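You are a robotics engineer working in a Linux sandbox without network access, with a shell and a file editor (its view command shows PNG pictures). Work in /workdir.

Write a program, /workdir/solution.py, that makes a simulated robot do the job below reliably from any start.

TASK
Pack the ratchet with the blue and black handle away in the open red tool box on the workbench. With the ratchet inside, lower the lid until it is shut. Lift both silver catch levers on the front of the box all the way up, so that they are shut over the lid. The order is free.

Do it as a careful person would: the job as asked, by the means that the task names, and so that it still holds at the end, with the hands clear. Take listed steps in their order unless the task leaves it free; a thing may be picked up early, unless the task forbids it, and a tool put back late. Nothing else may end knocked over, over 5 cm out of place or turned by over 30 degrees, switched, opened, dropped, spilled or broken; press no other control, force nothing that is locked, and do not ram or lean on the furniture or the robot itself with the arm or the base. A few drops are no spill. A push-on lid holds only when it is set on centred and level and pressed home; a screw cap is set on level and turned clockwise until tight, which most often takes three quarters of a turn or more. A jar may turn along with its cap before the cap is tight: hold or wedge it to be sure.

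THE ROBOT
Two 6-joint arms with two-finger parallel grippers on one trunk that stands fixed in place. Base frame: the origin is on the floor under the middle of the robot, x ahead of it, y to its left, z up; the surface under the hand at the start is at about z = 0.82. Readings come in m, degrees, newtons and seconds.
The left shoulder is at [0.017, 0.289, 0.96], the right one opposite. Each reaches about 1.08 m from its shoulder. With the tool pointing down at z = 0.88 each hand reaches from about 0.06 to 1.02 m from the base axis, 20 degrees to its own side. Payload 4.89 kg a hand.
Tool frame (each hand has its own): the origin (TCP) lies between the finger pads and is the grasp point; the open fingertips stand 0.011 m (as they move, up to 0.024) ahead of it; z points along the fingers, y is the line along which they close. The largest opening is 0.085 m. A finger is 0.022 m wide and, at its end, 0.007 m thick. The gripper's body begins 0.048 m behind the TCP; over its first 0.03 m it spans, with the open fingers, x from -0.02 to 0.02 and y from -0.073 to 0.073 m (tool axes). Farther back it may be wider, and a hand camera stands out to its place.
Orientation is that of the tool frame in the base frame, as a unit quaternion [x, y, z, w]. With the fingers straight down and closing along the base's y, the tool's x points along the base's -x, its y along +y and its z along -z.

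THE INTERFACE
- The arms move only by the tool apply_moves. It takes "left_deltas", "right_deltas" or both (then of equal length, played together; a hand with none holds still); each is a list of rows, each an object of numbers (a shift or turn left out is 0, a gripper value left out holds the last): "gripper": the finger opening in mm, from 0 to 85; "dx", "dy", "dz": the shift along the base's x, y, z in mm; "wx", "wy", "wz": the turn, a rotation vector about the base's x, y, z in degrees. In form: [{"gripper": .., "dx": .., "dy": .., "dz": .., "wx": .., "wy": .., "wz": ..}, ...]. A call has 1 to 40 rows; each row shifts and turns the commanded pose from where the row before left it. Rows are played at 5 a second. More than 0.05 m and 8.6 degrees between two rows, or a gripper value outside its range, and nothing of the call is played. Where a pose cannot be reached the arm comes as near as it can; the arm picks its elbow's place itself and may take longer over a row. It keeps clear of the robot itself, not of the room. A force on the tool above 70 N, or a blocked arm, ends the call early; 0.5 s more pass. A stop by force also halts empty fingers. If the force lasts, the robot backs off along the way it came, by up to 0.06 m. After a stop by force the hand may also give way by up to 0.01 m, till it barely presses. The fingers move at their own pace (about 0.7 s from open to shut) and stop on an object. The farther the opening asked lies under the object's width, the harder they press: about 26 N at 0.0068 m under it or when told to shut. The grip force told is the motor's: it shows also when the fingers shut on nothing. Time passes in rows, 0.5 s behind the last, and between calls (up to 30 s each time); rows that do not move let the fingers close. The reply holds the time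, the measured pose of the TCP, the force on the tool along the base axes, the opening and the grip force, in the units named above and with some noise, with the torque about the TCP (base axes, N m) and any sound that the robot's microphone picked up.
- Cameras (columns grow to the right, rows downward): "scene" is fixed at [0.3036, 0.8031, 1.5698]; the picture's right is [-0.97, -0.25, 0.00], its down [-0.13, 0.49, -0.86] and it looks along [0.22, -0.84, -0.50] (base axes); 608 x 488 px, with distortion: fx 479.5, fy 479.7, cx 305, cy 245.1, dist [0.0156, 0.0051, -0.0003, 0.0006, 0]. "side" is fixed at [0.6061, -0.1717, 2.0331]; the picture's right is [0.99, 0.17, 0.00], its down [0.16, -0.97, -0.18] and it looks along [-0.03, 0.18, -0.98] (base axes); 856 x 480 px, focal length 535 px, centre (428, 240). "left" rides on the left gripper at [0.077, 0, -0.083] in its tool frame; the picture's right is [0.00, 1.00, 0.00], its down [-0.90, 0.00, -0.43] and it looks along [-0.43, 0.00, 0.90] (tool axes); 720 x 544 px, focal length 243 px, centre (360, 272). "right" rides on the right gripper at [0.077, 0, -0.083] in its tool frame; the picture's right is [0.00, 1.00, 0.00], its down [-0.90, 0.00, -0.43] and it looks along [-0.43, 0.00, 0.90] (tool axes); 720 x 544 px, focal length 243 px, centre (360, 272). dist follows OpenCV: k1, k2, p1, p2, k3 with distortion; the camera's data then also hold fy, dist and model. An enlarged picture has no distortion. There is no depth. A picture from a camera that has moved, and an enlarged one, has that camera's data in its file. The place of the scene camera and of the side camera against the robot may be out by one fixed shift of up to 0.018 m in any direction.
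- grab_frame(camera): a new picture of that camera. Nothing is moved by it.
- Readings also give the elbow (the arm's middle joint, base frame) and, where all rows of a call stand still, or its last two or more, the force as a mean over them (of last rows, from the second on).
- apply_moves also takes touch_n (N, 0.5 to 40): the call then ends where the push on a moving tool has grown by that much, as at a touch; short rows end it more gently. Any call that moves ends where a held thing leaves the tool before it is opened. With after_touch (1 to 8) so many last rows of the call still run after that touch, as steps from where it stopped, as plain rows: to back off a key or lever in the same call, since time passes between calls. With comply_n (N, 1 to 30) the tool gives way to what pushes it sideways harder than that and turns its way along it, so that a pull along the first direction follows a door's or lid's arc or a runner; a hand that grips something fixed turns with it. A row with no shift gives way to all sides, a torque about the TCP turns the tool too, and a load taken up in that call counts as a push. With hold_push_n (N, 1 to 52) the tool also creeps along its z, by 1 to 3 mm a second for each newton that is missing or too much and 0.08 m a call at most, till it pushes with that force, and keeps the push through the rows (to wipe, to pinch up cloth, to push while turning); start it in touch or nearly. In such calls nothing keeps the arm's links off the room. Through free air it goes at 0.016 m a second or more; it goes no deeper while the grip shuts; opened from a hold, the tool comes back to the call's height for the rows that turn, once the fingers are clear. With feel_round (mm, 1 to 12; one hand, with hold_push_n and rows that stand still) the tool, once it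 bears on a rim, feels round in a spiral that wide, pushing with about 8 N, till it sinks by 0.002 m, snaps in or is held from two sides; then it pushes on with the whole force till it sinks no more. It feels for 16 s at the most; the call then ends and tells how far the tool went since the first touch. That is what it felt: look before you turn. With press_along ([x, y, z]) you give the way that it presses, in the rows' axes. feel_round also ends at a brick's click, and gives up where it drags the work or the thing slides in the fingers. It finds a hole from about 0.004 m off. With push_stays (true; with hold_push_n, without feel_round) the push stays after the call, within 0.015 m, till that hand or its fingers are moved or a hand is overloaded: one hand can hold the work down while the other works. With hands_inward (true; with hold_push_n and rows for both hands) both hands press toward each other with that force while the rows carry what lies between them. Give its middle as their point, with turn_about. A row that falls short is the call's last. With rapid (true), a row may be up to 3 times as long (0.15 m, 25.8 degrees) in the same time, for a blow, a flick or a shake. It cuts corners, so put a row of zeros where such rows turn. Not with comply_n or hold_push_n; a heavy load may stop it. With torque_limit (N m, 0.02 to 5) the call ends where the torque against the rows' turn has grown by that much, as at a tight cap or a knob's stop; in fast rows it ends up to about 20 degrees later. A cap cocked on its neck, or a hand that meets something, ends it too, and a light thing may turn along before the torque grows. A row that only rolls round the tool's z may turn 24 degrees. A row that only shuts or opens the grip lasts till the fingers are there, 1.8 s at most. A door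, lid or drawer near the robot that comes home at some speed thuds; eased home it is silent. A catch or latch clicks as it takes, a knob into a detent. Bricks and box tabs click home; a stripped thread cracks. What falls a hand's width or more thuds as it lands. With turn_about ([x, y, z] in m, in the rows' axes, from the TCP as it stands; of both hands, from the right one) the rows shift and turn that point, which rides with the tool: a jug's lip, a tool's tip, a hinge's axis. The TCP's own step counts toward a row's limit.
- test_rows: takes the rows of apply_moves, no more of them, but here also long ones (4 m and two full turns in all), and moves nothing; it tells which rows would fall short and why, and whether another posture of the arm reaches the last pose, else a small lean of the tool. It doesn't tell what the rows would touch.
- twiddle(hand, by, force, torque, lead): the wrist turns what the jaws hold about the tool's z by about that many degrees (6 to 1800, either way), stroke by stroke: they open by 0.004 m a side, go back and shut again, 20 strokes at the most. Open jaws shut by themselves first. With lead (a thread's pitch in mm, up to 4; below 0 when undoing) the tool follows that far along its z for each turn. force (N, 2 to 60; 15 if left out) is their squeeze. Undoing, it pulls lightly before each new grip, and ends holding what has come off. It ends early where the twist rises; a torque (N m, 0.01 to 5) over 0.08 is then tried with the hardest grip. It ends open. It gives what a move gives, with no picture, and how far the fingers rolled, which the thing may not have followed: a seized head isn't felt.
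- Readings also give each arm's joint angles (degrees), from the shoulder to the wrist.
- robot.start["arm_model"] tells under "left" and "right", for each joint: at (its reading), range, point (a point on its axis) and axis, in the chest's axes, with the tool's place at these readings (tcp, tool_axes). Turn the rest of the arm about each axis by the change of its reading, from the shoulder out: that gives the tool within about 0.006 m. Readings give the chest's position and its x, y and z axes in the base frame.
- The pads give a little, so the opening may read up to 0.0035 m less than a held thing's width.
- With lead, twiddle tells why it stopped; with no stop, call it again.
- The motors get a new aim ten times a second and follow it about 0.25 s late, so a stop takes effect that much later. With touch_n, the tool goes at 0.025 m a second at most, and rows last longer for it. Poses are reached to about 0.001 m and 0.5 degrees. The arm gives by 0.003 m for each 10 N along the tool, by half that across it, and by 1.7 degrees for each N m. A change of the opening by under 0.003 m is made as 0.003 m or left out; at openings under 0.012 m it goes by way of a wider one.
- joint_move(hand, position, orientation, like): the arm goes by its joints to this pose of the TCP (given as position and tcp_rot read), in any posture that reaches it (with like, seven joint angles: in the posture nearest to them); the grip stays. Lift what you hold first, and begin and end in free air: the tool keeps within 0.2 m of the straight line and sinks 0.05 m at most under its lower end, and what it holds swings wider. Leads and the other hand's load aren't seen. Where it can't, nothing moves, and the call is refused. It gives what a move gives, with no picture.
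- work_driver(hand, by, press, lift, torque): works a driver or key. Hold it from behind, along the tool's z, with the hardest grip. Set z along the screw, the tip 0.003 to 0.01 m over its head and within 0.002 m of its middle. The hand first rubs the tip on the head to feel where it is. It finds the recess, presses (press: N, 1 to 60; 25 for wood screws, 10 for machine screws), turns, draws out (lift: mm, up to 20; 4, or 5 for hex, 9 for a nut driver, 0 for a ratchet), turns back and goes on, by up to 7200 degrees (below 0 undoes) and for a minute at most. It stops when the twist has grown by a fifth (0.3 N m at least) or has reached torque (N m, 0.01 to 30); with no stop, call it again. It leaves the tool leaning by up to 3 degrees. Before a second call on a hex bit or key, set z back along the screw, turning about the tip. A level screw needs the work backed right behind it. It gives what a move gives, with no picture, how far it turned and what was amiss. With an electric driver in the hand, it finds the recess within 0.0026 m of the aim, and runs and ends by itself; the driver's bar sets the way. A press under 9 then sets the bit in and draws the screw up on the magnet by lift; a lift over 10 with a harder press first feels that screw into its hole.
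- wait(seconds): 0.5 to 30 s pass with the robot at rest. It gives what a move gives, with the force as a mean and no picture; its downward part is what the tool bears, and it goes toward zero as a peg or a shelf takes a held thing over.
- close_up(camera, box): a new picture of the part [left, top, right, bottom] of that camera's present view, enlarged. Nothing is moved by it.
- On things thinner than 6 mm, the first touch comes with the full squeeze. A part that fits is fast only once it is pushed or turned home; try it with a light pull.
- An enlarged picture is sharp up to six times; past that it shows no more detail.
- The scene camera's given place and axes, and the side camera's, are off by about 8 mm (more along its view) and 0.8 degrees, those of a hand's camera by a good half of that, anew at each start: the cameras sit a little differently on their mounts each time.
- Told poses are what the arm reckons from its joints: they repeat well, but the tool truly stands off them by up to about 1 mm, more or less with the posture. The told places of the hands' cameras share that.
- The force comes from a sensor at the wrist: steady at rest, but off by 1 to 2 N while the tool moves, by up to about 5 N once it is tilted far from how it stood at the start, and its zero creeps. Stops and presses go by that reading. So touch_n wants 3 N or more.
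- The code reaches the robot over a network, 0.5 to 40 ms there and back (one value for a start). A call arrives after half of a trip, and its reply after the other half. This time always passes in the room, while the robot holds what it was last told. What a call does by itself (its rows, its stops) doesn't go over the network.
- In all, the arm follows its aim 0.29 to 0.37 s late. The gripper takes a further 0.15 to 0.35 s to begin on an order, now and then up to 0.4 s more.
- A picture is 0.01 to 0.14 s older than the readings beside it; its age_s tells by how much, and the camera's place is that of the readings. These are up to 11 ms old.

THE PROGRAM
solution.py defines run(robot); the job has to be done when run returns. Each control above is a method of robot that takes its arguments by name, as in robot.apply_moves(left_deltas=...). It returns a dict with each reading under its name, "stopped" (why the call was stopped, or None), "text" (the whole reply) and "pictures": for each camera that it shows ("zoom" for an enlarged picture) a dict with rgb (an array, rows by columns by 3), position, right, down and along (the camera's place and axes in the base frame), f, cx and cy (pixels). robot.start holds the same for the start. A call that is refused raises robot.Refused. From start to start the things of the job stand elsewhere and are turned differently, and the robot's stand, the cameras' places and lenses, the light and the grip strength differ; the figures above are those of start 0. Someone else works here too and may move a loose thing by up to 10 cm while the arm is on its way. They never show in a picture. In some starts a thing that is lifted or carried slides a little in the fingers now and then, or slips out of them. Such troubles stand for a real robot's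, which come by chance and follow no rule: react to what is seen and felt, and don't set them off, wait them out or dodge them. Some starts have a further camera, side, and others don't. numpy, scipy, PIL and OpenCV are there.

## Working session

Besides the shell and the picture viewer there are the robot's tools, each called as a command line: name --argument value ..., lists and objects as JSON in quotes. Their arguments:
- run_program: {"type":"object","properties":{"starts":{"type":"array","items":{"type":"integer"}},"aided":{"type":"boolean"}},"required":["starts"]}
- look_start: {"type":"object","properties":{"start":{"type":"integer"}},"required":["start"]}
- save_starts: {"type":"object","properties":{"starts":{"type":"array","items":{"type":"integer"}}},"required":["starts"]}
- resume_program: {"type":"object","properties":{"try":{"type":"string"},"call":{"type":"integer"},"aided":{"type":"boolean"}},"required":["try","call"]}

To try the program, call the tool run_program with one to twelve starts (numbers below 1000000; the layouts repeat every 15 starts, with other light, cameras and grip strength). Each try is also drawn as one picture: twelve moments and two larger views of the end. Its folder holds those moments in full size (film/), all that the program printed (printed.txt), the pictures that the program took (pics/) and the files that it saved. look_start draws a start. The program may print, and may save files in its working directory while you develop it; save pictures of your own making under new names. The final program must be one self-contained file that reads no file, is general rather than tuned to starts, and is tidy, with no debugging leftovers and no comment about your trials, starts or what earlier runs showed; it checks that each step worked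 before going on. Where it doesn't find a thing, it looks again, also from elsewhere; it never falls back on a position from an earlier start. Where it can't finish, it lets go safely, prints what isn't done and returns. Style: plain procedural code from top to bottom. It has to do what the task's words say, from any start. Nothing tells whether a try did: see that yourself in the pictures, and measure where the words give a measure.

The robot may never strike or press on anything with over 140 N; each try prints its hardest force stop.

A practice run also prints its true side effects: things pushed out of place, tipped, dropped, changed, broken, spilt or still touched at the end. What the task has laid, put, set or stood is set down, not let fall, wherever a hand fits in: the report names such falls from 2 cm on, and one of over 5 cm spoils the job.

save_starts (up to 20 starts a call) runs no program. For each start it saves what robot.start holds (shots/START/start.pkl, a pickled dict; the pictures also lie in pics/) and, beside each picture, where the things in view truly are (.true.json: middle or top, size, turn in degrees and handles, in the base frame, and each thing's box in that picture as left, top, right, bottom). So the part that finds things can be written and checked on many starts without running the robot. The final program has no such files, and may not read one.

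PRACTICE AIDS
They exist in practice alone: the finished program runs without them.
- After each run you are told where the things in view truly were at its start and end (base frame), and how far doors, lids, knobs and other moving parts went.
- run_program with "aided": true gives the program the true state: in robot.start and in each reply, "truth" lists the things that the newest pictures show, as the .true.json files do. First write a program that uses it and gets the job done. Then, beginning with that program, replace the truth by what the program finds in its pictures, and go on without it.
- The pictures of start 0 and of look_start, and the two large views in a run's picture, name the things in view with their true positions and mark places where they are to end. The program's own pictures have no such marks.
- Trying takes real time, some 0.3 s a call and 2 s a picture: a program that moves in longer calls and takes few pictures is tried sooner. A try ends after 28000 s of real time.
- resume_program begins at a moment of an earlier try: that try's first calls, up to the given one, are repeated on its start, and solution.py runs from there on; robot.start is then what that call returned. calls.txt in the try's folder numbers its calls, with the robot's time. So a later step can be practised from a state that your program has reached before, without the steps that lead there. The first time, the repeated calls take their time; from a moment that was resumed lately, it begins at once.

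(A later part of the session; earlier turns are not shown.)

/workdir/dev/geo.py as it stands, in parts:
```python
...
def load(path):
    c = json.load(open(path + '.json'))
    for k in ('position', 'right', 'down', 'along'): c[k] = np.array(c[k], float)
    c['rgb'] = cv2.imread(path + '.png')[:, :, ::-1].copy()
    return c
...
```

```bash
cd /workdir && ls -la . dev runs && cat dev/p1_head.py
```

```text
.:
total 36
drwxr-xr-x  8 agent agent 4096 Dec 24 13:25 .
drwxr-xr-x 22 root  root  4096 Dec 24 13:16 ..
drwxr-xr-x  2 agent agent 4096 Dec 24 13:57 dev
drwxr-xr-x  2 agent agent 4096 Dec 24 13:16 pics
drwxr-xr-x 11 agent agent 4096 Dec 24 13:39 runs
drwxr-xr-x 57 agent agent 4096 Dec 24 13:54 shots
-rw-r--r--  1 agent agent 3159 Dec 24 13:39 solution.py
drwxr-xr-x  3 agent agent 4096 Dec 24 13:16 start0
drwxr-xr-x  2 agent agent 4096 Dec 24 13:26 view

dev:
total 52
drwxr-xr-x 2 agent agent  4096 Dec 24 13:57 .
drwxr-xr-x 8 agent agent  4096 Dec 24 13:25 ..
-rw-r--r-- 1 agent agent  1637 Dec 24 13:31 base.py
-rw-r--r-- 1 agent agent  1894 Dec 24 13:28 geo.py
-rw-r--r-- 1 agent agent   526 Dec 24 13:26 mont.py
-rw-r--r-- 1 agent agent 13419 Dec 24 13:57 p1_head.py
-rw-r--r-- 1 agent agent  3187 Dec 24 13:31 t1.py
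-rw-r--r-- 1 agent agent  1355 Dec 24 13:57 tv.py
-rw-r--r-- 1 agent agent  5693 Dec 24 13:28 vis.py

runs:
total 44
drwxr-xr-x 11 agent agent 4096 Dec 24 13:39 .
drwxr-xr-x  8 agent agent 4096 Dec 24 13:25 ..
drwxr-xr-x  4 agent agent 4096 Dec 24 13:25 002_start0
drwxr-xr-x  4 agent agent 4096 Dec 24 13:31 003_start0
drwxr-xr-x  4 agent agent 4096 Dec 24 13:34 004_start0
drwxr-xr-x  4 agent agent 4096 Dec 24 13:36 005_start0
drwxr-xr-x  4 agent agent 4096 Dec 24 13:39 006_start0
drwxr-xr-x  4 agent agent 4096 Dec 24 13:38 006_start2
drwxr-xr-x  4 agent agent 4096 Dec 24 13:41 007_start0
drwxr-xr-x  4 agent agent 4096 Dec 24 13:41 007_start10
drwxr-xr-x  4 agent agent 4096 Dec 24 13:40 007_start8
"""Packs the ratchet into the red tool box, lowers the lid and shuts both catches.

Lengths are in m and angles in degrees. A pose is (TCP position, Rotation) in the base frame.
The box frame stands on the bench under the middle of the box: x points from the catches to
the hinge, y to the left. A box is the array [x, y, z, yaw, lid angle]. A ratchet is (place of
its blue collar, unit vector towards its head).
"""
from itertools import combinations, product

import cv2
import numpy as np
from scipy.ndimage import map_coordinates
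from scipy.optimize import least_squares, minimize
from scipy.spatial.transform import Rotation as Rot

BENCH_Z = 0.82
UP = np.array([0.0, 0.0, 1.0])
SIDES = {"left": 1, "right": -1}

# The tool box, in its own frame, with the lid shut.
BODY = ((-0.1, -0.2, 0.0), (0.1, 0.2, 0.125))
LID = ((-0.1, -0.2, 0.125), (0.1, 0.2, 0.173))
HINGE = np.array([0.103, 0.0, 0.125])
TAB_END, TAB_MIDDLE, TAB_TOP = -0.114, 0.147, 0.150
LEVER_Y = 0.12
LEVER_PIVOT = np.array([-0.1035, 0.0, 0.092])
LEVER_FACE, LEVER_TOP = -0.1145, 0.154

# The ratchet, measured from its collar along its axis.
BUTT, CAP, BALANCE, HEAD = -0.09, -0.079, 0.038, 0.11
AXIS_HEIGHT = 0.012

# The hand and the arm.
DOWN = Rot.from_quat([0, 1, 0, 0])
FINGERTIP = 0.024
FINGER_HALF_WIDTH = 0.011
LONGEST_STRETCH = 0.795


# ---------------------------------------------------------------- geometry

def spin(axis, angle):
    return Rot.from_euler(axis, angle, degrees=True)


def unit(vector):
    return vector / np.linalg.norm(vector)


def wrap(angle):
    return (angle + 180) % 360 - 180


def bearing(vector):
    return np.degrees(np.arctan2(vector[1], vector[0]))


def to_base(box, points):
    return spin("z", box[3]).apply(points) + box[:3]


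def to_box(box, points):
    return spin("z", -box[3]).apply(points - box[:3])


def swung(points, pivot, angle):
    """Points of the box frame, turned about an axis along y through the pivot."""
    return spin("y", angle).apply(np.asarray(points) - pivot) + pivot


def box_corners(box):
    """The eight corners of the body, then those of the lid, in the base frame."""
    body, lid = (np.array(list(product(*zip(*part)))) for part in (BODY, LID))
    return to_base(box, np.vstack([body, swung(lid, HINGE, box[4])]))


def inside_box(box, ratchet):
    collar, axis = ratchet
    ends = to_box(box, collar + np.outer([BUTT, HEAD], axis))
    return bool(np.all(np.abs(ends[:, :2]) < np.array(BODY[1][:2]) + 0.005))


# ---------------------------------------------------------------- pictures

def prepared(picture, hand):
    """The picture with its colour cast taken out and the colour maps that the finders use."""
    rgb = picture["rgb"].astype(np.float32)
    top, low = rgb.max(2), rgb.min(2)
    grey = (top - low < 0.2 * top) & (top > 70) & (top < 240)
    if grey.mean() > 0.03:
        rgb /= np.median(rgb[grey] / rgb[grey][:, 1:2], axis=0)
    rgb = cv2.GaussianBlur(rgb, (0, 0), 0.7)
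    red, green, blue = cv2.split(rgb)
    return dict(picture, hand=hand, rgb=rgb, chroma=red - green,
                red=(red - green - np.abs(green - blue)) / (red + 20),
                blue=np.minimum(blue - red, 1.6 * (blue - green)) / (blue + 25))


def remounted(picture, mount):
    """The picture with its camera shifted by mount[:3] and turned by mount[3:], in its own axes."""
    axes = np.array([picture["right"], picture["down"], picture["along"]])
    right, down, along = Rot.from_rotvec(mount[3:], degrees=True).as_matrix() @ axes
    return dict(picture, position=picture["position"] + mount[:3] @ axes,
                right=right, down=down, along=along)


def project(picture, points):
    offset = points - picture["position"]
    scale = picture["f"] / np.maximum(offset @ picture["along"], 0.02)
    return np.stack([picture["cx"] - 0.5 + scale * (offset @ picture["right"]),
                     picture["cy"] - 0.5 + scale * (offset @ picture["down"])], -1)


def sight_line(picture, pixel):
    x, y = (pixel + 0.5 - [picture["cx"], picture["cy"]]) / picture["f"]
    return picture["along"] + x * picture["right"] + y * picture["down"]


def sample(image, pixels):
    """Values of a one-channel image at the pixels; NaN outside it."""
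    return map_coordinates(image, [pixels[..., 1], pixels[..., 0]], order=1, cval=np.nan)


def behind_hand(picture):
    """Pixels that may show the camera's own hand: dark, not red, and low in the picture."""
    mask = (picture["rgb"].max(2) < 90) & (picture["red"] < 0.25)
    mask[:int(0.53 * len(mask))] = False
    return mask


# ---------------------------------------------------------------- finding the box

def search_box(pictures):
    """The box whose silhouette best covers the red of the pictures, to about a centimetre."""
    shrink = 4
    masks = []
    for picture in pictures:
        worth = np.where(behind_hand(picture), 0, np.where(picture["red"] > 0.25, 1, -1))
        masks.append(cv2.resize(worth.astype(np.float32), None, fx=1 / shrink, fy=1 / shrink,
                                interpolation=cv2.INTER_AREA))

    def cost(place, lid):
        corners = box_corners([place[0], place[1], BENCH_Z, place[2], lid])
        total = 0.0
        for picture, mask in zip(pictures, masks):
            pixels = (project(picture, corners) + 0.5) / shrink - 0.5
            cover = np.zeros(mask.shape, np.uint8)
            for part in (pixels[:8], pixels[8:]):
                hull = cv2.convexHull(np.round(16 * part).astype(np.int32))
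                cv2.fillConvexPoly(cover, hull, 1, shift=4)
            total -= float(mask[cover > 0].sum())
        return total

    best = (0.0, None)
    for lid in (105, 0):
        grid = product(np.arange(0.4, 1.05, 0.06), np.arange(-0.6, 0.65, 0.08), [0.0])
        first = np.array(min(grid, key=lambda place: cost(place, lid)))
        simplex = first + np.vstack([np.zeros(3), np.diag([0.04, 0.04, 15])])
        found = minimize(cost, first, args=(lid,), method="Nelder-Mead",
                         options=dict(initial_simplex=simplex, maxfev=150))
        if found.fun < best[0]:
            best = (found.fun, np.array([found.x[0], found.x[1], BENCH_Z, found.x[2], lid]))
    return best[1]


def outline(picture, box, reach):
    """Looks across the model's silhouette, reach pixels to each side, for the edge of the red.

    Returns rows of (corner, corner, share of the way between them, edge pixel, outward normal)
    and the number of places that were open to view.
    """
    corners = box_corners(box)
    pixels = project(picture, corners).astype(np.float32)
    ahead = (corners - picture["position"]) @ picture["along"] > 0.03
    hulls = [cv2.convexHull(pixels[k:k + 8], returnPoints=False)[:, 0] + k for k in (0, 8)]
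    rows = []
    for hull, other in (hulls, hulls[::-1]):
        for i, j in zip(hull, np.roll(hull, 1)):
            run_x, run_y = pixels[j] - pixels[i]
            length = np.hypot(run_x, run_y)
            if length < 10 or not ahead[i] or not ahead[j]:
                continue
            normal = np.array([run_y, -run_x]) / length
            normal *= np.sign(normal @ (pixels[i] - pixels[hull].mean(0)))
            for share in np.linspace(0.05, 0.95, int(min(length / 5, 40))):
                pixel = project(picture, corners[i] + share * (corners[j] - corners[i]))
                if cv2.pointPolygonTest(pixels[other], (pixel + 2 * normal).tolist(), True) < -4:
                    rows.append([i, j, share, *pixel, *normal])
    rows = np.reshape(rows, (-1, 7))
    steps = np.arange(-reach - 3, reach + 3.1, 0.5)
    lines = rows[:, None, 3:5] + steps[:, None] * rows[:, None, 5:7]
    chroma, red = sample(picture["chroma"], lines), sample(picture["red"], lines)
    open_view = sample(behind_hand(picture).astype(np.float32), lines)[:, 12:] < 0.5
    edge = open_view & (red[:, :-12] > 0.25) & (red[:, 12:] < 0.15)
    fall = np.nan_to_num(chroma[:, 5:-7] - chroma[:, 7:-5])
    index = np.arange(len(rows))
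    peak = np.argmax(np.where(edge, fall, 0)[:, 1:-1], axis=1) + 1
    before, at, after = (fall[index, peak + k] for k in (-1, 0, 1))
    offset = steps[peak + 6] + 0.25 * (before - after) / np.minimum(before - 2 * at + after, -1e-3)
    rows[:, 3:5] += offset[:, None] * rows[:, 5:7]
    keep = edge[index, peak] & (at > 6) & (at >= before) & (at >= after)
    return rows[keep], int(open_view[:, 2 * reach].sum())


def fit_box(pictures, box, mounts, trust):
    """Fits the box and the cameras' mounts to the silhouettes.

    trust scales how far the mounts may move. Returns the box, the mounts, and whether the
    model then lies on the edges in every picture.
    """
    guess = np.concatenate([box, [0.0], mounts["left"], mounts["right"]])
    guess[2] = BENCH_Z
    spread = np.concatenate([[0.1, 0.1, 0.002, 30, 30, 0.3],
                             np.tile(np.repeat([0.003, 0.3], 3), 2) / trust])

    def camera(picture, x):
        return remounted(picture, x[6:12] if picture["hand"] == "left" else x[12:])

    def misses(x, edges):
        corners = box_corners(x[:5])
        result = []
        for picture, (rows, _) in zip(pictures, edges):
            first, second = corners[rows[:, 0].astype(int)], corners[rows[:, 1].astype(int)]
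            pixels = project(camera(picture, x), first + rows[:, 2:3] * (second - first))
            result.append(np.sum((pixels - rows[:, 3:5]) * rows[:, 5:7], axis=1) + x[5])
        return result

    def residuals(x, edges, scale):
        miss = np.concatenate(misses(x, edges))
        damped = np.sign(miss) * scale * np.sqrt(np.log1p((miss / scale) ** 2))
        return np.concatenate([damped, (x - guess) / spread])

    x = guess
    for reach in (14, 7, 3):
        edges = [outline(camera(picture, x), x[:5], reach) for picture in pictures]
        x = least_squares(residuals, x, x_scale=spread, args=(edges, reach / 5), max_nfev=15).x
    hits = [np.sum(np.abs(miss) < 1.5) for miss in misses(x, edges)]
    good = sum(hits) >= 40 and all(hit >= 0.5 * seen - 5 for hit, (_, seen) in zip(hits, edges))
    DEBUG('fit', x[:5].round(4), 'hits', [(int(h), s) for h, (_, s) in zip(hits, edges)], good)
    return x[:5], {"left": x[6:12], "right": x[12:]}, good


# ---------------------------------------------------------------- finding the ratchet

def blue_spots(picture):
    """Blue patches as (middle pixel, place at the height of a lying ratchet's axis, area)."""
    mask = (picture["blue"] > 0.16).astype(np.uint8)
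    mask = cv2.morphologyEx(mask, cv2.MORPH_CLOSE, np.ones((3, 3), np.uint8))
    count, labels, stats, _ = cv2.connectedComponentsWithStats(mask)
    spots = []
    for label in np.flatnonzero(stats[1:, cv2.CC_STAT_AREA] >= 8) + 1:
        patch = labels == label
        moments = cv2.moments(cv2.convexHull(cv2.findNonZero(patch.astype(np.uint8))))
        if moments["m00"] == 0 or picture["blue"][patch].max() < 0.24:
            continue
        pixel = np.array([moments["m10"], moments["m01"]]) / moments["m00"]
        line = sight_line(picture, pixel)
        if line[2] > -0.3:
            continue
        depth = (BENCH_Z + AXIS_HEIGHT - picture["position"][2]) / line[2]
        area = patch.sum() * (depth / picture["f"]) ** 2 / np.linalg.norm(line)
        if 3e-5 < area < 1.3e-3:
            spots.append((pixel, picture["position"] + depth * line, area))
    return spots


def strip(picture, start, axis, along, across):
    """Colours on a level grid laid from start along the axis: along x across x 3."""
    grid = (start + np.asarray(along)[:, None, None] * axis
            + np.asarray(across)[:, None] * np.cross(UP, axis))
    pixels = project(picture, grid)
    return np.stack([sample(channel, pixels) for channel in cv2.split(picture["rgb"])], -1)


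def shaft_evidence(picture, start, axis):
    """How strongly something narrow stands out from its background beyond start."""
    colours = strip(picture, start, axis, np.arange(0.02, 0.1, 0.004),
                    [-0.023, *np.linspace(-0.008, 0.008, 9), 0.023])
    middle, flanks = colours[:, 1:-1, None], colours[:, None, [0, -1]]
    contrast = np.abs(middle - flanks).max(3).min(2).mean(1) / (flanks.max((1, 2, 3)) + 20)
    return float(np.nan_to_num(contrast).mean())


def find_ratchet(picture):
    """The ratchet, as two blue patches with the black grip between and a shaft beyond one."""
    best = (0.0, None)
    for first, second in combinations(blue_spots(picture), 2):
        span = np.linalg.norm(second[1] - first[1])
        if not 0.8 < span / -CAP < 1.25:
            continue
        axis = unit(second[1] - first[1])
        colours = strip(picture, first[1], axis, span * np.linspace(0.3, 0.7, 7),
                        [-0.024, -0.007, 0, 0.007, 0.024]).max(2)
        grip, around = np.median(colours[:, 1:4]), np.median(colours[:, [0, 4]].max(1))
        if not grip < 0.8 * around:
            continue
        for cap, collar, way in ((first, second, axis), (second, first, -axis)):
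            score = (1 + shaft_evidence(picture, collar[1], way) - shaft_evidence(picture, cap[1], -way)
                     + 0.08 * np.log(collar[2] / cap[2]) - abs(span / -CAP - 1))
            if score > best[0]:
                best = (score, (collar[1], way))
                INFO.update(span=span, areas=(collar[2], cap[2]), grip=grip / around, ev=(shaft_evidence(picture, collar[1], way), shaft_evidence(picture, cap[1], -way)))
    return best[1]
```

```bash
cd /workdir && cat dev/base.py && cat dev/t1.py && cat dev/tv.py && cat solution.py | tail -120
```

```text
import numpy as np, cv2, pickle
from scipy.spatial.transform import Rotation as Rot
DOWN = Rot.from_quat([0, 1, 0, 0])
def ori(yaw=0, lean=0, roll=0):
    return Rot.from_euler('z', yaw, degrees=True) * Rot.from_euler('y', -lean, degrees=True) * DOWN * Rot.from_euler('z', roll, degrees=True)
def pose(r, h):
    return np.array(r[h + '_position'], float), Rot.from_quat(r[h + '_tcp_rot'])
def rows_through(p, R, way, step=0.04, turn=7.0, grip=None):
    rows = []
    for q, Q in way:
        q = np.array(q, float)
        w = (Q * R.inv()).as_rotvec(degrees=True)
        n = max(1, int(np.ceil(max(np.linalg.norm(q - p) / step, np.linalg.norm(w) / turn) - 1e-6)))
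        d = (q - p) * 1000 / n
        for i in range(n):
            row = dict(dx=d[0], dy=d[1], dz=d[2], wx=w[0] / n, wy=w[1] / n, wz=w[2] / n)
            row = {k: float(v) for k, v in row.items()}
            if grip is not None: row['gripper'] = grip
            rows.append(row)
        p, R = q, Q
    return rows
def go(robot, S, h, way, step=0.04, turn=7.0, grip=None, **kw):
    p, R = S.get(h) or pose(S['r'], h)
    S[h] = way[-1]
    rows = rows_through(p, R, way, step, turn, grip)
    for i in range(0, len(rows), 40):
        S['r'] = robot.apply_moves(**{h + '_deltas': rows[i:i + 40]}, **kw)
        if S['r']['stopped']:
            print('stopped', S['r']['stopped'][:60]); S[h] = None; break
    p, R = pose(S['r'], h)
    print(h, 'at', p.round(4), 'err', ((p - way[-1][0]) * 1000).round(1), round(np.degrees((R * way[-1][1].inv()).magnitude()), 2), 'F', S['r'][h + '_force'], 'open', S['r'][h + '_opening'], 't', S['r']['t'])
    return S['r']
def truth(r):
    return {t['name']: t for t in r['truth']} if isinstance(r['truth'], list) else {t['name']: t for t in r['truth']['things']}
def tip(w):
    return min(0.024, 0.011 + np.sqrt(0.0571**2 - (w/2 - 0.005)**2) - 0.043)
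def run(robot):
    S = dict(r=robot.start)
    T = truth(robot.start)
    c = np.array(T['tool box']['top']); c[2] = 0.82
    a = np.array(T['left tool box catch']['pivot']) - T['right tool box catch']['pivot']
    yaw = np.degrees(np.arctan2(-a[0], a[1]))
    B = Rot.from_euler('z', yaw, degrees=True)
    def lidpt(th, u, v):
        t = np.radians(th)
        return c + B.apply([0.103 - u*np.cos(t) + v*np.sin(t), 0, 0.125 + u*np.sin(t) + v*np.cos(t)])
    def tool(P): return ori(yaw, 90 - P, -90)
    def hook(th, P, w, gap=0, back=0):
        R = tool(P); z = R.apply([0,0,1]); p = np.radians(P)
        n = B.apply([np.sin(p), 0, np.cos(p)])
        e = min(0.010/np.cos(np.radians(th-P)), 0.016)
        return lidpt(th, 0.217, 0.025) + z*(e - tip(w) - back) - n*(w/2 - gap), R
    def grip(th, P):
        R = tool(P); z = R.apply([0,0,1])
        return lidpt(th, 0.217, 0.022) + z*(0.011 - 0.024), R
    def show(pic=False):
        r = robot.grab_frame(camera='side')
        if pic: robot.grab_frame(camera='left')
        t = truth(r)
        print('   ', [(k[:9], v['now']) for k, v in t.items() if 'now' in v], [l for l in S['r']['text'].split('\n') if not l.startswith(('left', 'right', 'chest', 't:'))])
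    go(robot, S, 'right', [((0.33, -0.40, 1.25), ori())])
    go(robot, S, 'left', [hook(105, 55, .045, .005, .08)], grip=45)
    go(robot, S, 'left', [hook(105, 55, .045, .005)], step=0.015)
    go(robot, S, 'left', [hook(105 - 3*k, 55 + 2.4*k, .045) for k in range(0, 10)])
    S['r'] = robot.apply_moves(left_deltas=[dict(gripper=0)]*2); show()
    for th in (60, 45, 30, 15):
        go(robot, S, 'left', [grip(t, t) for t in th + np.arange(12.5, -1, -2.5)] + [grip(th, th)]*3); show()
    go(robot, S, 'left', [grip(t, 15) for t in np.arange(14, 3.9, -1)] + [grip(4, 15)]*3); show()
    for th in (3, 2, 1, 0, -1):
        go(robot, S, 'left', [grip(t, 15) for t in th + np.arange(0.75, -.1, -.25)]); show()
    S['r'] = robot.apply_moves(left_deltas=[dict(gripper=30)]*3); show()
    p, R = grip(-1, 15)
    go(robot, S, 'left', [(p - 0.06*R.apply([0,0,1]), R)]); show(True)
    T = truth(robot.grab_frame(camera='side')); print(T)
    c = np.array(T['red tool box']['centre']); c[2] = 0.82
    P = 42
    R = ori(yaw, 90 - P, 0)
    def at(side, x, z): return c + B.apply([x, side*0.12, z]) - R.apply([-0.011, 0, 0.024]), R
    def lever(side, ang, r=0.050, off=0.011):
        t = np.radians(ang)
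        return at(side, -0.1035 - r*np.sin(t) - off*np.cos(t), 0.092 + r*np.cos(t) - off*np.sin(t))
    go(robot, S, 'left', [at(1, -0.22, 0.2), at(1, -0.19, 0.075)], grip=0); show(True)
    go(robot, S, 'left', [at(1, -0.175, 0.055), at(1, -0.150, 0.052)], step=0.01, touch_n=6); show(True)
    for a in (110, 100, 90, 75, 60, 45, 30, 20, 15, 10, 6, 3, 0, -2, -4):
        go(robot, S, 'left', [lever(1, a)]*4, step=0.006); show()
    p, R = lever(1, 0)
    go(robot, S, 'left', [(p - 0.08*R.apply([0,0,1]), R)]); show(True)
import pickle, json, glob, os, sys, time
INFO={}
def DEBUG(*a): INFO['dbg']=a
exec(open('/workdir/dev/p1_head.py').read())
def truth_of(s,d):
    T={}
    for c in d['pictures']:
        for o in json.load(open(f'/workdir/shots/{s}/pics/000_{c}.true.json'))['things']: T[o['name']]=o
    return T
if __name__=='__main__':
  for s in sorted(int(x) for x in os.listdir('shots')):
    d=pickle.load(open(f'shots/{s}/start.pkl','rb')); T=truth_of(s,d)
    pics=[prepared(d['pictures'][h],h) for h in ('left','right')]
    t=time.time(); b0=search_box(pics); t1=time.time()-t
    tb=np.array([*T['tool box']['top'][:2],.82,T['tool box']['yaw']-90,105])
    b,m,good=fit_box(pics,b0,{h:np.zeros(6) for h in SIDES},1)
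    K=np.array([1000,1000,1000,1,1])
    out=f"{s:4d} {t1:.1f}s {((b0-tb)*K).round(0)} {((b-tb)*K).round(1)} {INFO['dbg'][3]} {good}"
    a=np.radians(T['ratchet']['yaw']); ax=np.array([np.cos(a),np.sin(a),0]); c=np.array(T['ratchet']['centre'])
    for p in pics:
        r=find_ratchet(remounted(p,m[p['hand']]))
        if r is None: out+=' | NONE'; continue
        out+=f" | {(r[0]-c)@ax*1000:.0f} {(r[0]-c)@np.cross(UP,ax)*1000:.0f} {wrap(bearing(r[1])-T['ratchet']['yaw']):.0f}d sp{INFO['span']*1000:.0f} a{INFO['areas'][0]*1e6:.0f}/{INFO['areas'][1]*1e6:.0f} g{INFO['grip']:.2f} e{INFO['ev'][0]:.2f}/{INFO['ev'][1]:.2f}"
    print(out)
import numpy as np, cv2, pickle
from scipy.spatial.transform import Rotation as Rot
DOWN = Rot.from_quat([0, 1, 0, 0])
def ori(yaw=0, lean=0, roll=0):
    return Rot.from_euler('z', yaw, degrees=True) * Rot.from_euler('y', -lean, degrees=True) * DOWN * Rot.from_euler('z', roll, degrees=True)
def pose(r, h):
    return np.array(r[h + '_position'], float), Rot.from_quat(r[h + '_tcp_rot'])
def rows_through(p, R, way, step=0.04, turn=7.0, grip=None):
    rows = []
    for q, Q in way:
        q = np.array(q, float)
        w = (Q * R.inv()).as_rotvec(degrees=True)
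        n = max(1, int(np.ceil(max(np.linalg.norm(q - p) / step, np.linalg.norm(w) / turn) - 1e-6)))
        d = (q - p) * 1000 / n
        for i in range(n):
            row = dict(dx=d[0], dy=d[1], dz=d[2], wx=w[0] / n, wy=w[1] / n, wz=w[2] / n)
            row = {k: float(v) for k, v in row.items()}
            if grip is not None: row['gripper'] = grip
            rows.append(row)
        p, R = q, Q
    return rows
def go(robot, S, h, way, step=0.04, turn=7.0, grip=None, **kw):
    p, R = S.get(h) or pose(S['r'], h)
    S[h] = way[-1]
    rows = rows_through(p, R, way, step, turn, grip)
    for i in range(0, len(rows), 40):
        S['r'] = robot.apply_moves(**{h + '_deltas': rows[i:i + 40]}, **kw)
        if S['r']['stopped']:
            print('stopped', S['r']['stopped'][:60]); S[h] = None; break
    p, R = pose(S['r'], h)
    print(h, 'at', p.round(4), 'err', ((p - way[-1][0]) * 1000).round(1), round(np.degrees((R * way[-1][1].inv()).magnitude()), 2), 'F', S['r'][h + '_force'], 'open', S['r'][h + '_opening'], 't', S['r']['t'])
    return S['r']
def truth(r):
    return {t['name']: t for t in r['truth']}
def run(robot):
    S = dict(r=robot.start)
    T = truth(robot.start)
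    go(robot, S, 'right', [((0.25, -0.6, 1.25), ori(-30))])
    t = T['ratchet']
    for s in (0.028, 0.036, 0.02, 0.028):
        c = np.array(t['centre']); a = np.radians(t['yaw']); d = np.array([np.cos(a), np.sin(a), 0])
        y = (t['yaw'] + 40 + 90) % 180 - 90 - 40
        R = ori(y)
        g = c + s * d; g[2] = 0.8465
        go(robot, S, 'left', [(g + [0, 0, .1], R), (g + [0, 0, .02], R)], grip=50)
        go(robot, S, 'left', [(g, R)], touch_n=6)
        r = robot.apply_moves(left_deltas=[dict(gripper=0)]*2); print('== s', s, r['left_opening'], r['left_gripper_force'], t['centre'], t['yaw'], t['tilt'])
        go(robot, S, 'left', [(g + [0, 0, .17], R)], step=0.02)
        u = truth(robot.grab_frame(camera='left'))['ratchet']; print('   ', u['centre'], u['yaw'], u['tilt'], u['foot_top_z'], S['r']['left_opening'])
        go(robot, S, 'left', [(g + [0.05, 0.15, .17], ori(y + 40)), (g + [0, 0, .17], R)], step=0.025)
        u = truth(robot.grab_frame(camera='left')).get('ratchet', t); print('   ', u['centre'], u['yaw'], u['tilt'], u['foot_top_z'], S['r']['left_opening'])
        go(robot, S, 'left', [(g + [0, 0, .04], R)])
        go(robot, S, 'left', [(g, R)], touch_n=6)
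        S['r'] = robot.apply_moves(left_deltas=[dict(gripper=50)]*2)
        go(robot, S, 'left', [(g + [0, 0, .15], R)])
        t = truth(robot.grab_frame(camera='left')).get('ratchet', t)
```

View /workdir/start0/pics/000_scene.png

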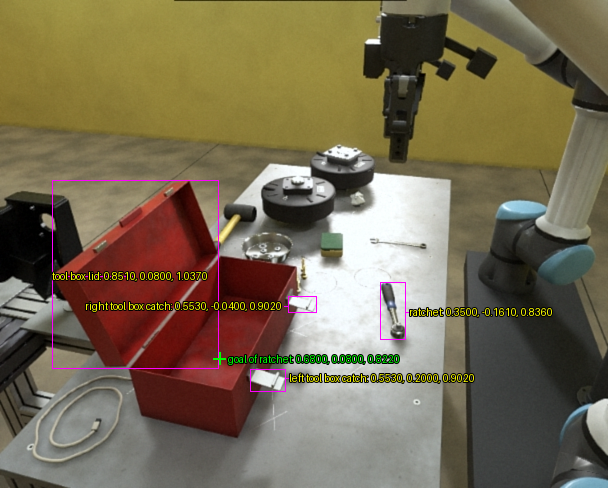

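```bash
cd /workdir && cat runs/007_start8/printed.txt | head -40; head -30 runs/007_start8/calls.txt; python3 -c "
import pickle,pprint
d=pickle.load(open('shots/0/start.pkl','rb'))
print(d.keys()); pprint.pprint(d['arm_model'],width=200)
"; nproc
```

```text
right at [ 0.2496 -0.6004  1.2501] err [-0.4 -0.4  0.1] 0.27 F [0.0, 0.7, 0.1] open 0.0852 t 3.3
left at [ 0.4848 -0.2311  0.8672] err [ 0.2 -0.8  0.7] 0.24 F [-0.2, 0.3, 0.3] open 0.0504 t 7.3
left at [ 0.485  -0.2309  0.8466] err [ 0.4 -0.6  0.1] 0.13 F [-0.4, 0.1, 0.1] open 0.0504 t 8.8
== s 0.028 0.0156 42.9 [0.458, -0.239, 0.836] 18.0 0
left at [ 0.4849 -0.2309  1.0167] err [ 0.3 -0.6  0.2] 0.13 F [-0.1, -0.1, -2.9] open 0.0156 t 13.1
    [0.458, -0.24, 1.006] 18.0 1 [0.99, 1.023] 0.0156
left at [ 0.4852 -0.2315  1.017 ] err [ 0.6 -1.2  0.5] 0.17 F [0.3, 0.7, -2.8] open 0.0156 t 16.6
    [0.458, -0.241, 1.006] 18.0 1 [0.989, 1.023] 0.0156
left at [ 0.4852 -0.231   0.8876] err [ 0.6 -0.7  1.1] 0.25 F [-0.1, 0.7, -2.6] open 0.0156 t 18.1
left at [ 0.4849 -0.2312  0.8471] err [ 0.3 -0.9  0.6] 0.22 F [0.1, 1.0, -1.5] open 0.0156 t 20.3
left at [ 0.4851 -0.2311  0.9969] err [ 0.5 -0.8  0.4] 0.22 F [-0.1, 0.1, -0.4] open 0.0496 t 23.4
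left at [ 0.4928 -0.2299  0.8675] err [ 0.6 -1.   1. ] 0.25 F [0.3, 0.4, 0.4] open 0.0496 t 24.9
left at [ 0.493  -0.2297  0.8468] err [ 0.8 -0.8  0.3] 0.22 F [-0.2, 0.6, 0.7] open 0.0496 t 26.3
== s 0.036 0.0152 43.0 [0.458, -0.24, 0.836] 18.0 0
stopped stopped in row 8 (left hand): the held thing left the tool; 
left at [ 0.4927 -0.2293  0.9896] err [  0.5  -0.4 -26.9] 0.19 F [-0.3, 0.1, 0.0] open 0.0 t 30.1
    [0.457, -0.241, 0.836] 19.0 0 [0.82, 0.852] 0.0
left at [ 0.4923 -0.2288  1.0164] err [ 0.1  0.1 -0.1] 0.31 F [0.0, 0.5, -0.1] open 0.0 t 33.6
    [0.457, -0.241, 0.836] 19.0 0 [0.82, 0.852] 0.0
left at [ 0.4928 -0.2289  0.8865] err [ 0.6 -0.  -0. ] 0.13 F [-0.4, 0.3, 0.0] open 0.0 t 35.1
stopped stopped in row 1 (left hand): the force on the tool changed 
left at [ 0.4933 -0.229   0.8599] err [ 1.1 -0.1 13.4] 0.13 F [0.0, 0.9, 1.3] open 0.0 t 37.2
left at [ 0.4914 -0.229   0.9965] err [-0.8 -0.1  0. ] 0.13 F [0.0, 0.0, -0.1] open 0.0504 t 40.5
left at [ 0.4755 -0.2343  0.8662] err [-0.4  0.2 -0.3] 0.16 F [0.0, 0.2, 0.5] open 0.0504 t 42.0
left at [ 0.4756 -0.2343  0.8468] err [-0.3  0.2  0.3] 0.16 F [0.1, 0.3, 0.7] open 0.0504 t 43.4
== s 0.02 0.0164 42.5 [0.457, -0.241, 0.836] 19.0 0
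left at [ 0.4751 -0.2339  1.0159] err [-0.8  0.6 -0.6] 0.16 F [0.4, 0.3, -2.2] open 0.0164 t 47.5
    [0.457, -0.241, 1.006] 19.0 0 [0.989, 1.022] 0.0164
left at [ 0.4755 -0.234   1.0162] err [-0.4  0.5 -0.3] 0.34 F [0.2, 0.8, -2.6] open 0.0164 t 51.0
    [0.457, -0.241, 1.006] 19.0 0 [0.989, 1.023] 0.0164
left at [ 0.4755 -0.2348  0.886 ] err [-0.4 -0.3 -0.5] 0.32 F [0.0, 0.3, -2.1] open 0.0164 t 52.5
left at [ 0.4757 -0.2346  0.8473] err [-0.2 -0.1  0.8] 0.36 F [-0.1, 0.8, -1.4] open 0.0164 t 54.8
left at [ 0.4756 -0.2346  0.9968] err [-0.3 -0.1  0.3] 0.36 F [0.0, 0.3, -0.2] open 0.0504 t 57.8
left at [ 0.4843 -0.2311  0.8661] err [-0.   0.3 -0.4] 0.3 F [-0.4, 0.4, 0.5] open 0.0504 t 59.3
left at [ 0.4842 -0.2317  0.8467] err [-0.1 -0.3  0.2] 0.3 F [0.0, 0.2, 0.1] open 0.0504 t 60.8
== s 0.028 0.0156 42.6 [0.458, -0.241, 0.836] 20.0 0
left at [ 0.4837 -0.2315  1.0165] err [-0.6 -0.1  0. ] 0.3 F [0.2, 0.3, -2.6] open 0.0156 t 64.8
    [0.457, -0.241, 1.006] 20.0 0 [0.99, 1.022] 0.0156
left at [ 0.4834 -0.2312  1.0167] err [-0.9  0.2  0.2] 0.26 F [-0.2, 0.1, -2.3] open 0.0156 t 68.3
    [0.457, -0.241, 1.006] 20.0 0 [0.99, 1.023] 0.0156
1 3.3 s apply_moves
2 7.3 s apply_moves
3 8.8 s apply_moves
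4 10.6 s apply_moves
5 13.1 s apply_moves
6 13.1 s grab_frame
7 16.6 s apply_moves
8 16.6 s grab_frame
9 18.1 s apply_moves
10 20.3 s apply_moves
11 21.9 s apply_moves
12 23.4 s apply_moves
13 23.4 s grab_frame
14 24.9 s apply_moves
15 26.3 s apply_moves
16 28.1 s apply_moves
17 30.1 s apply_moves
18 30.2 s grab_frame
19 33.6 s apply_moves
20 33.7 s grab_frame
21 35.1 s apply_moves
22 37.2 s apply_moves
23 39.1 s apply_moves
24 40.5 s apply_moves
25 40.5 s grab_frame
26 42.0 s apply_moves
27 43.4 s apply_moves
28 45.1 s apply_moves
29 47.5 s apply_moves
30 47.6 s grab_frame
dict_keys(['stopped', 'text', 't', 'left_position', 'left_tcp_rot', 'left_force', 'left_torque', 'left_opening', 'left_gripper_force', 'left_joint angles', 'left_elbow', 'right_position', 'right_tcp_rot', 'right_force', 'right_torque', 'right_opening', 'right_gripper_force', 'right_joint angles', 'right_elbow', 'chest position', 'chest axes', 'pictures', 'arm_model'])
{'left': {'at': [18.32, -10.32, 0.0, 63.93, 53.65, 90.15, 18.13],
          'axis': [[0.0, 0.0, -1.0], [0.3144, 0.9493, 0.0], [0.0, 0.0, 0.0], [0.3144, 0.9493, 0.0], [-0.3144, -0.9493, 0.0], [0.9493, -0.3144, 0.0007], [-0.0015, -0.0022, 1.0]],
          'point': [[0.06, 0.42, 0.0], [0.0166, 0.289, 0.0], [0.0166, 0.289, 0.0], [-0.0145, 0.4373, 0.4181], [0.285, 0.3381, 0.6507], [0.2451, 0.2175, 0.6507], [0.3402, 0.1863, 0.5508]],
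          'range': [[-170.0, 170.0], [-95.0, 112.0], [0.0, 0.0], [2.0, 164.0], [-66.0, 273.0], [-170.0, 170.0], [-175.0, 175.0]],
          'slides': [False, False, False, False, False, False, False],
          'tcp': [0.3404, 0.1866, 0.4087],
          'tool_axes': [[-1.0, 0.0033, -0.0015], [0.0033, 1.0, 0.0022], [0.0015, 0.0022, -1.0]]},
 'right': {'at': [29.49, -1.77, 0.0, 66.44, 64.66, 89.93, 29.49],
           'axis': [[0.0, 0.0, 1.0], [-0.4923, 0.8704, 0.0], [0.0, 0.0, 0.0], [-0.4923, 0.8704, 0.0], [0.4923, -0.8704, 0.0], [-0.8704, -0.4923, 0.0001], [-0.0007, 0.001, -1.0]],
           'point': [[0.06, -0.42, 0.0], [-0.0079, -0.2999, 0.0], [-0.0079, -0.2999, 0.0], [0.0451, -0.4204, 0.4248], [0.3535, -0.2459, 0.5925], [0.291, -0.1354, 0.5925], [0.378, -0.0861, 0.4925]],
           'range': [[-170.0, 170.0], [-95.0, 112.0], [0.0, 0.0], [2.0, 164.0], [-66.0, 273.0], [-170.0, 170.0], [-175.0, 175.0]],
           'slides': [False, False, False, False, False, False, False],
           'tcp': [0.3779, -0.0859, 0.3505],
           'tool_axes': [[-1.0, -0.0001, 0.0007], [-0.0001, 1.0, 0.001], [-0.0007, 0.001, -1.0]]}}
2
```

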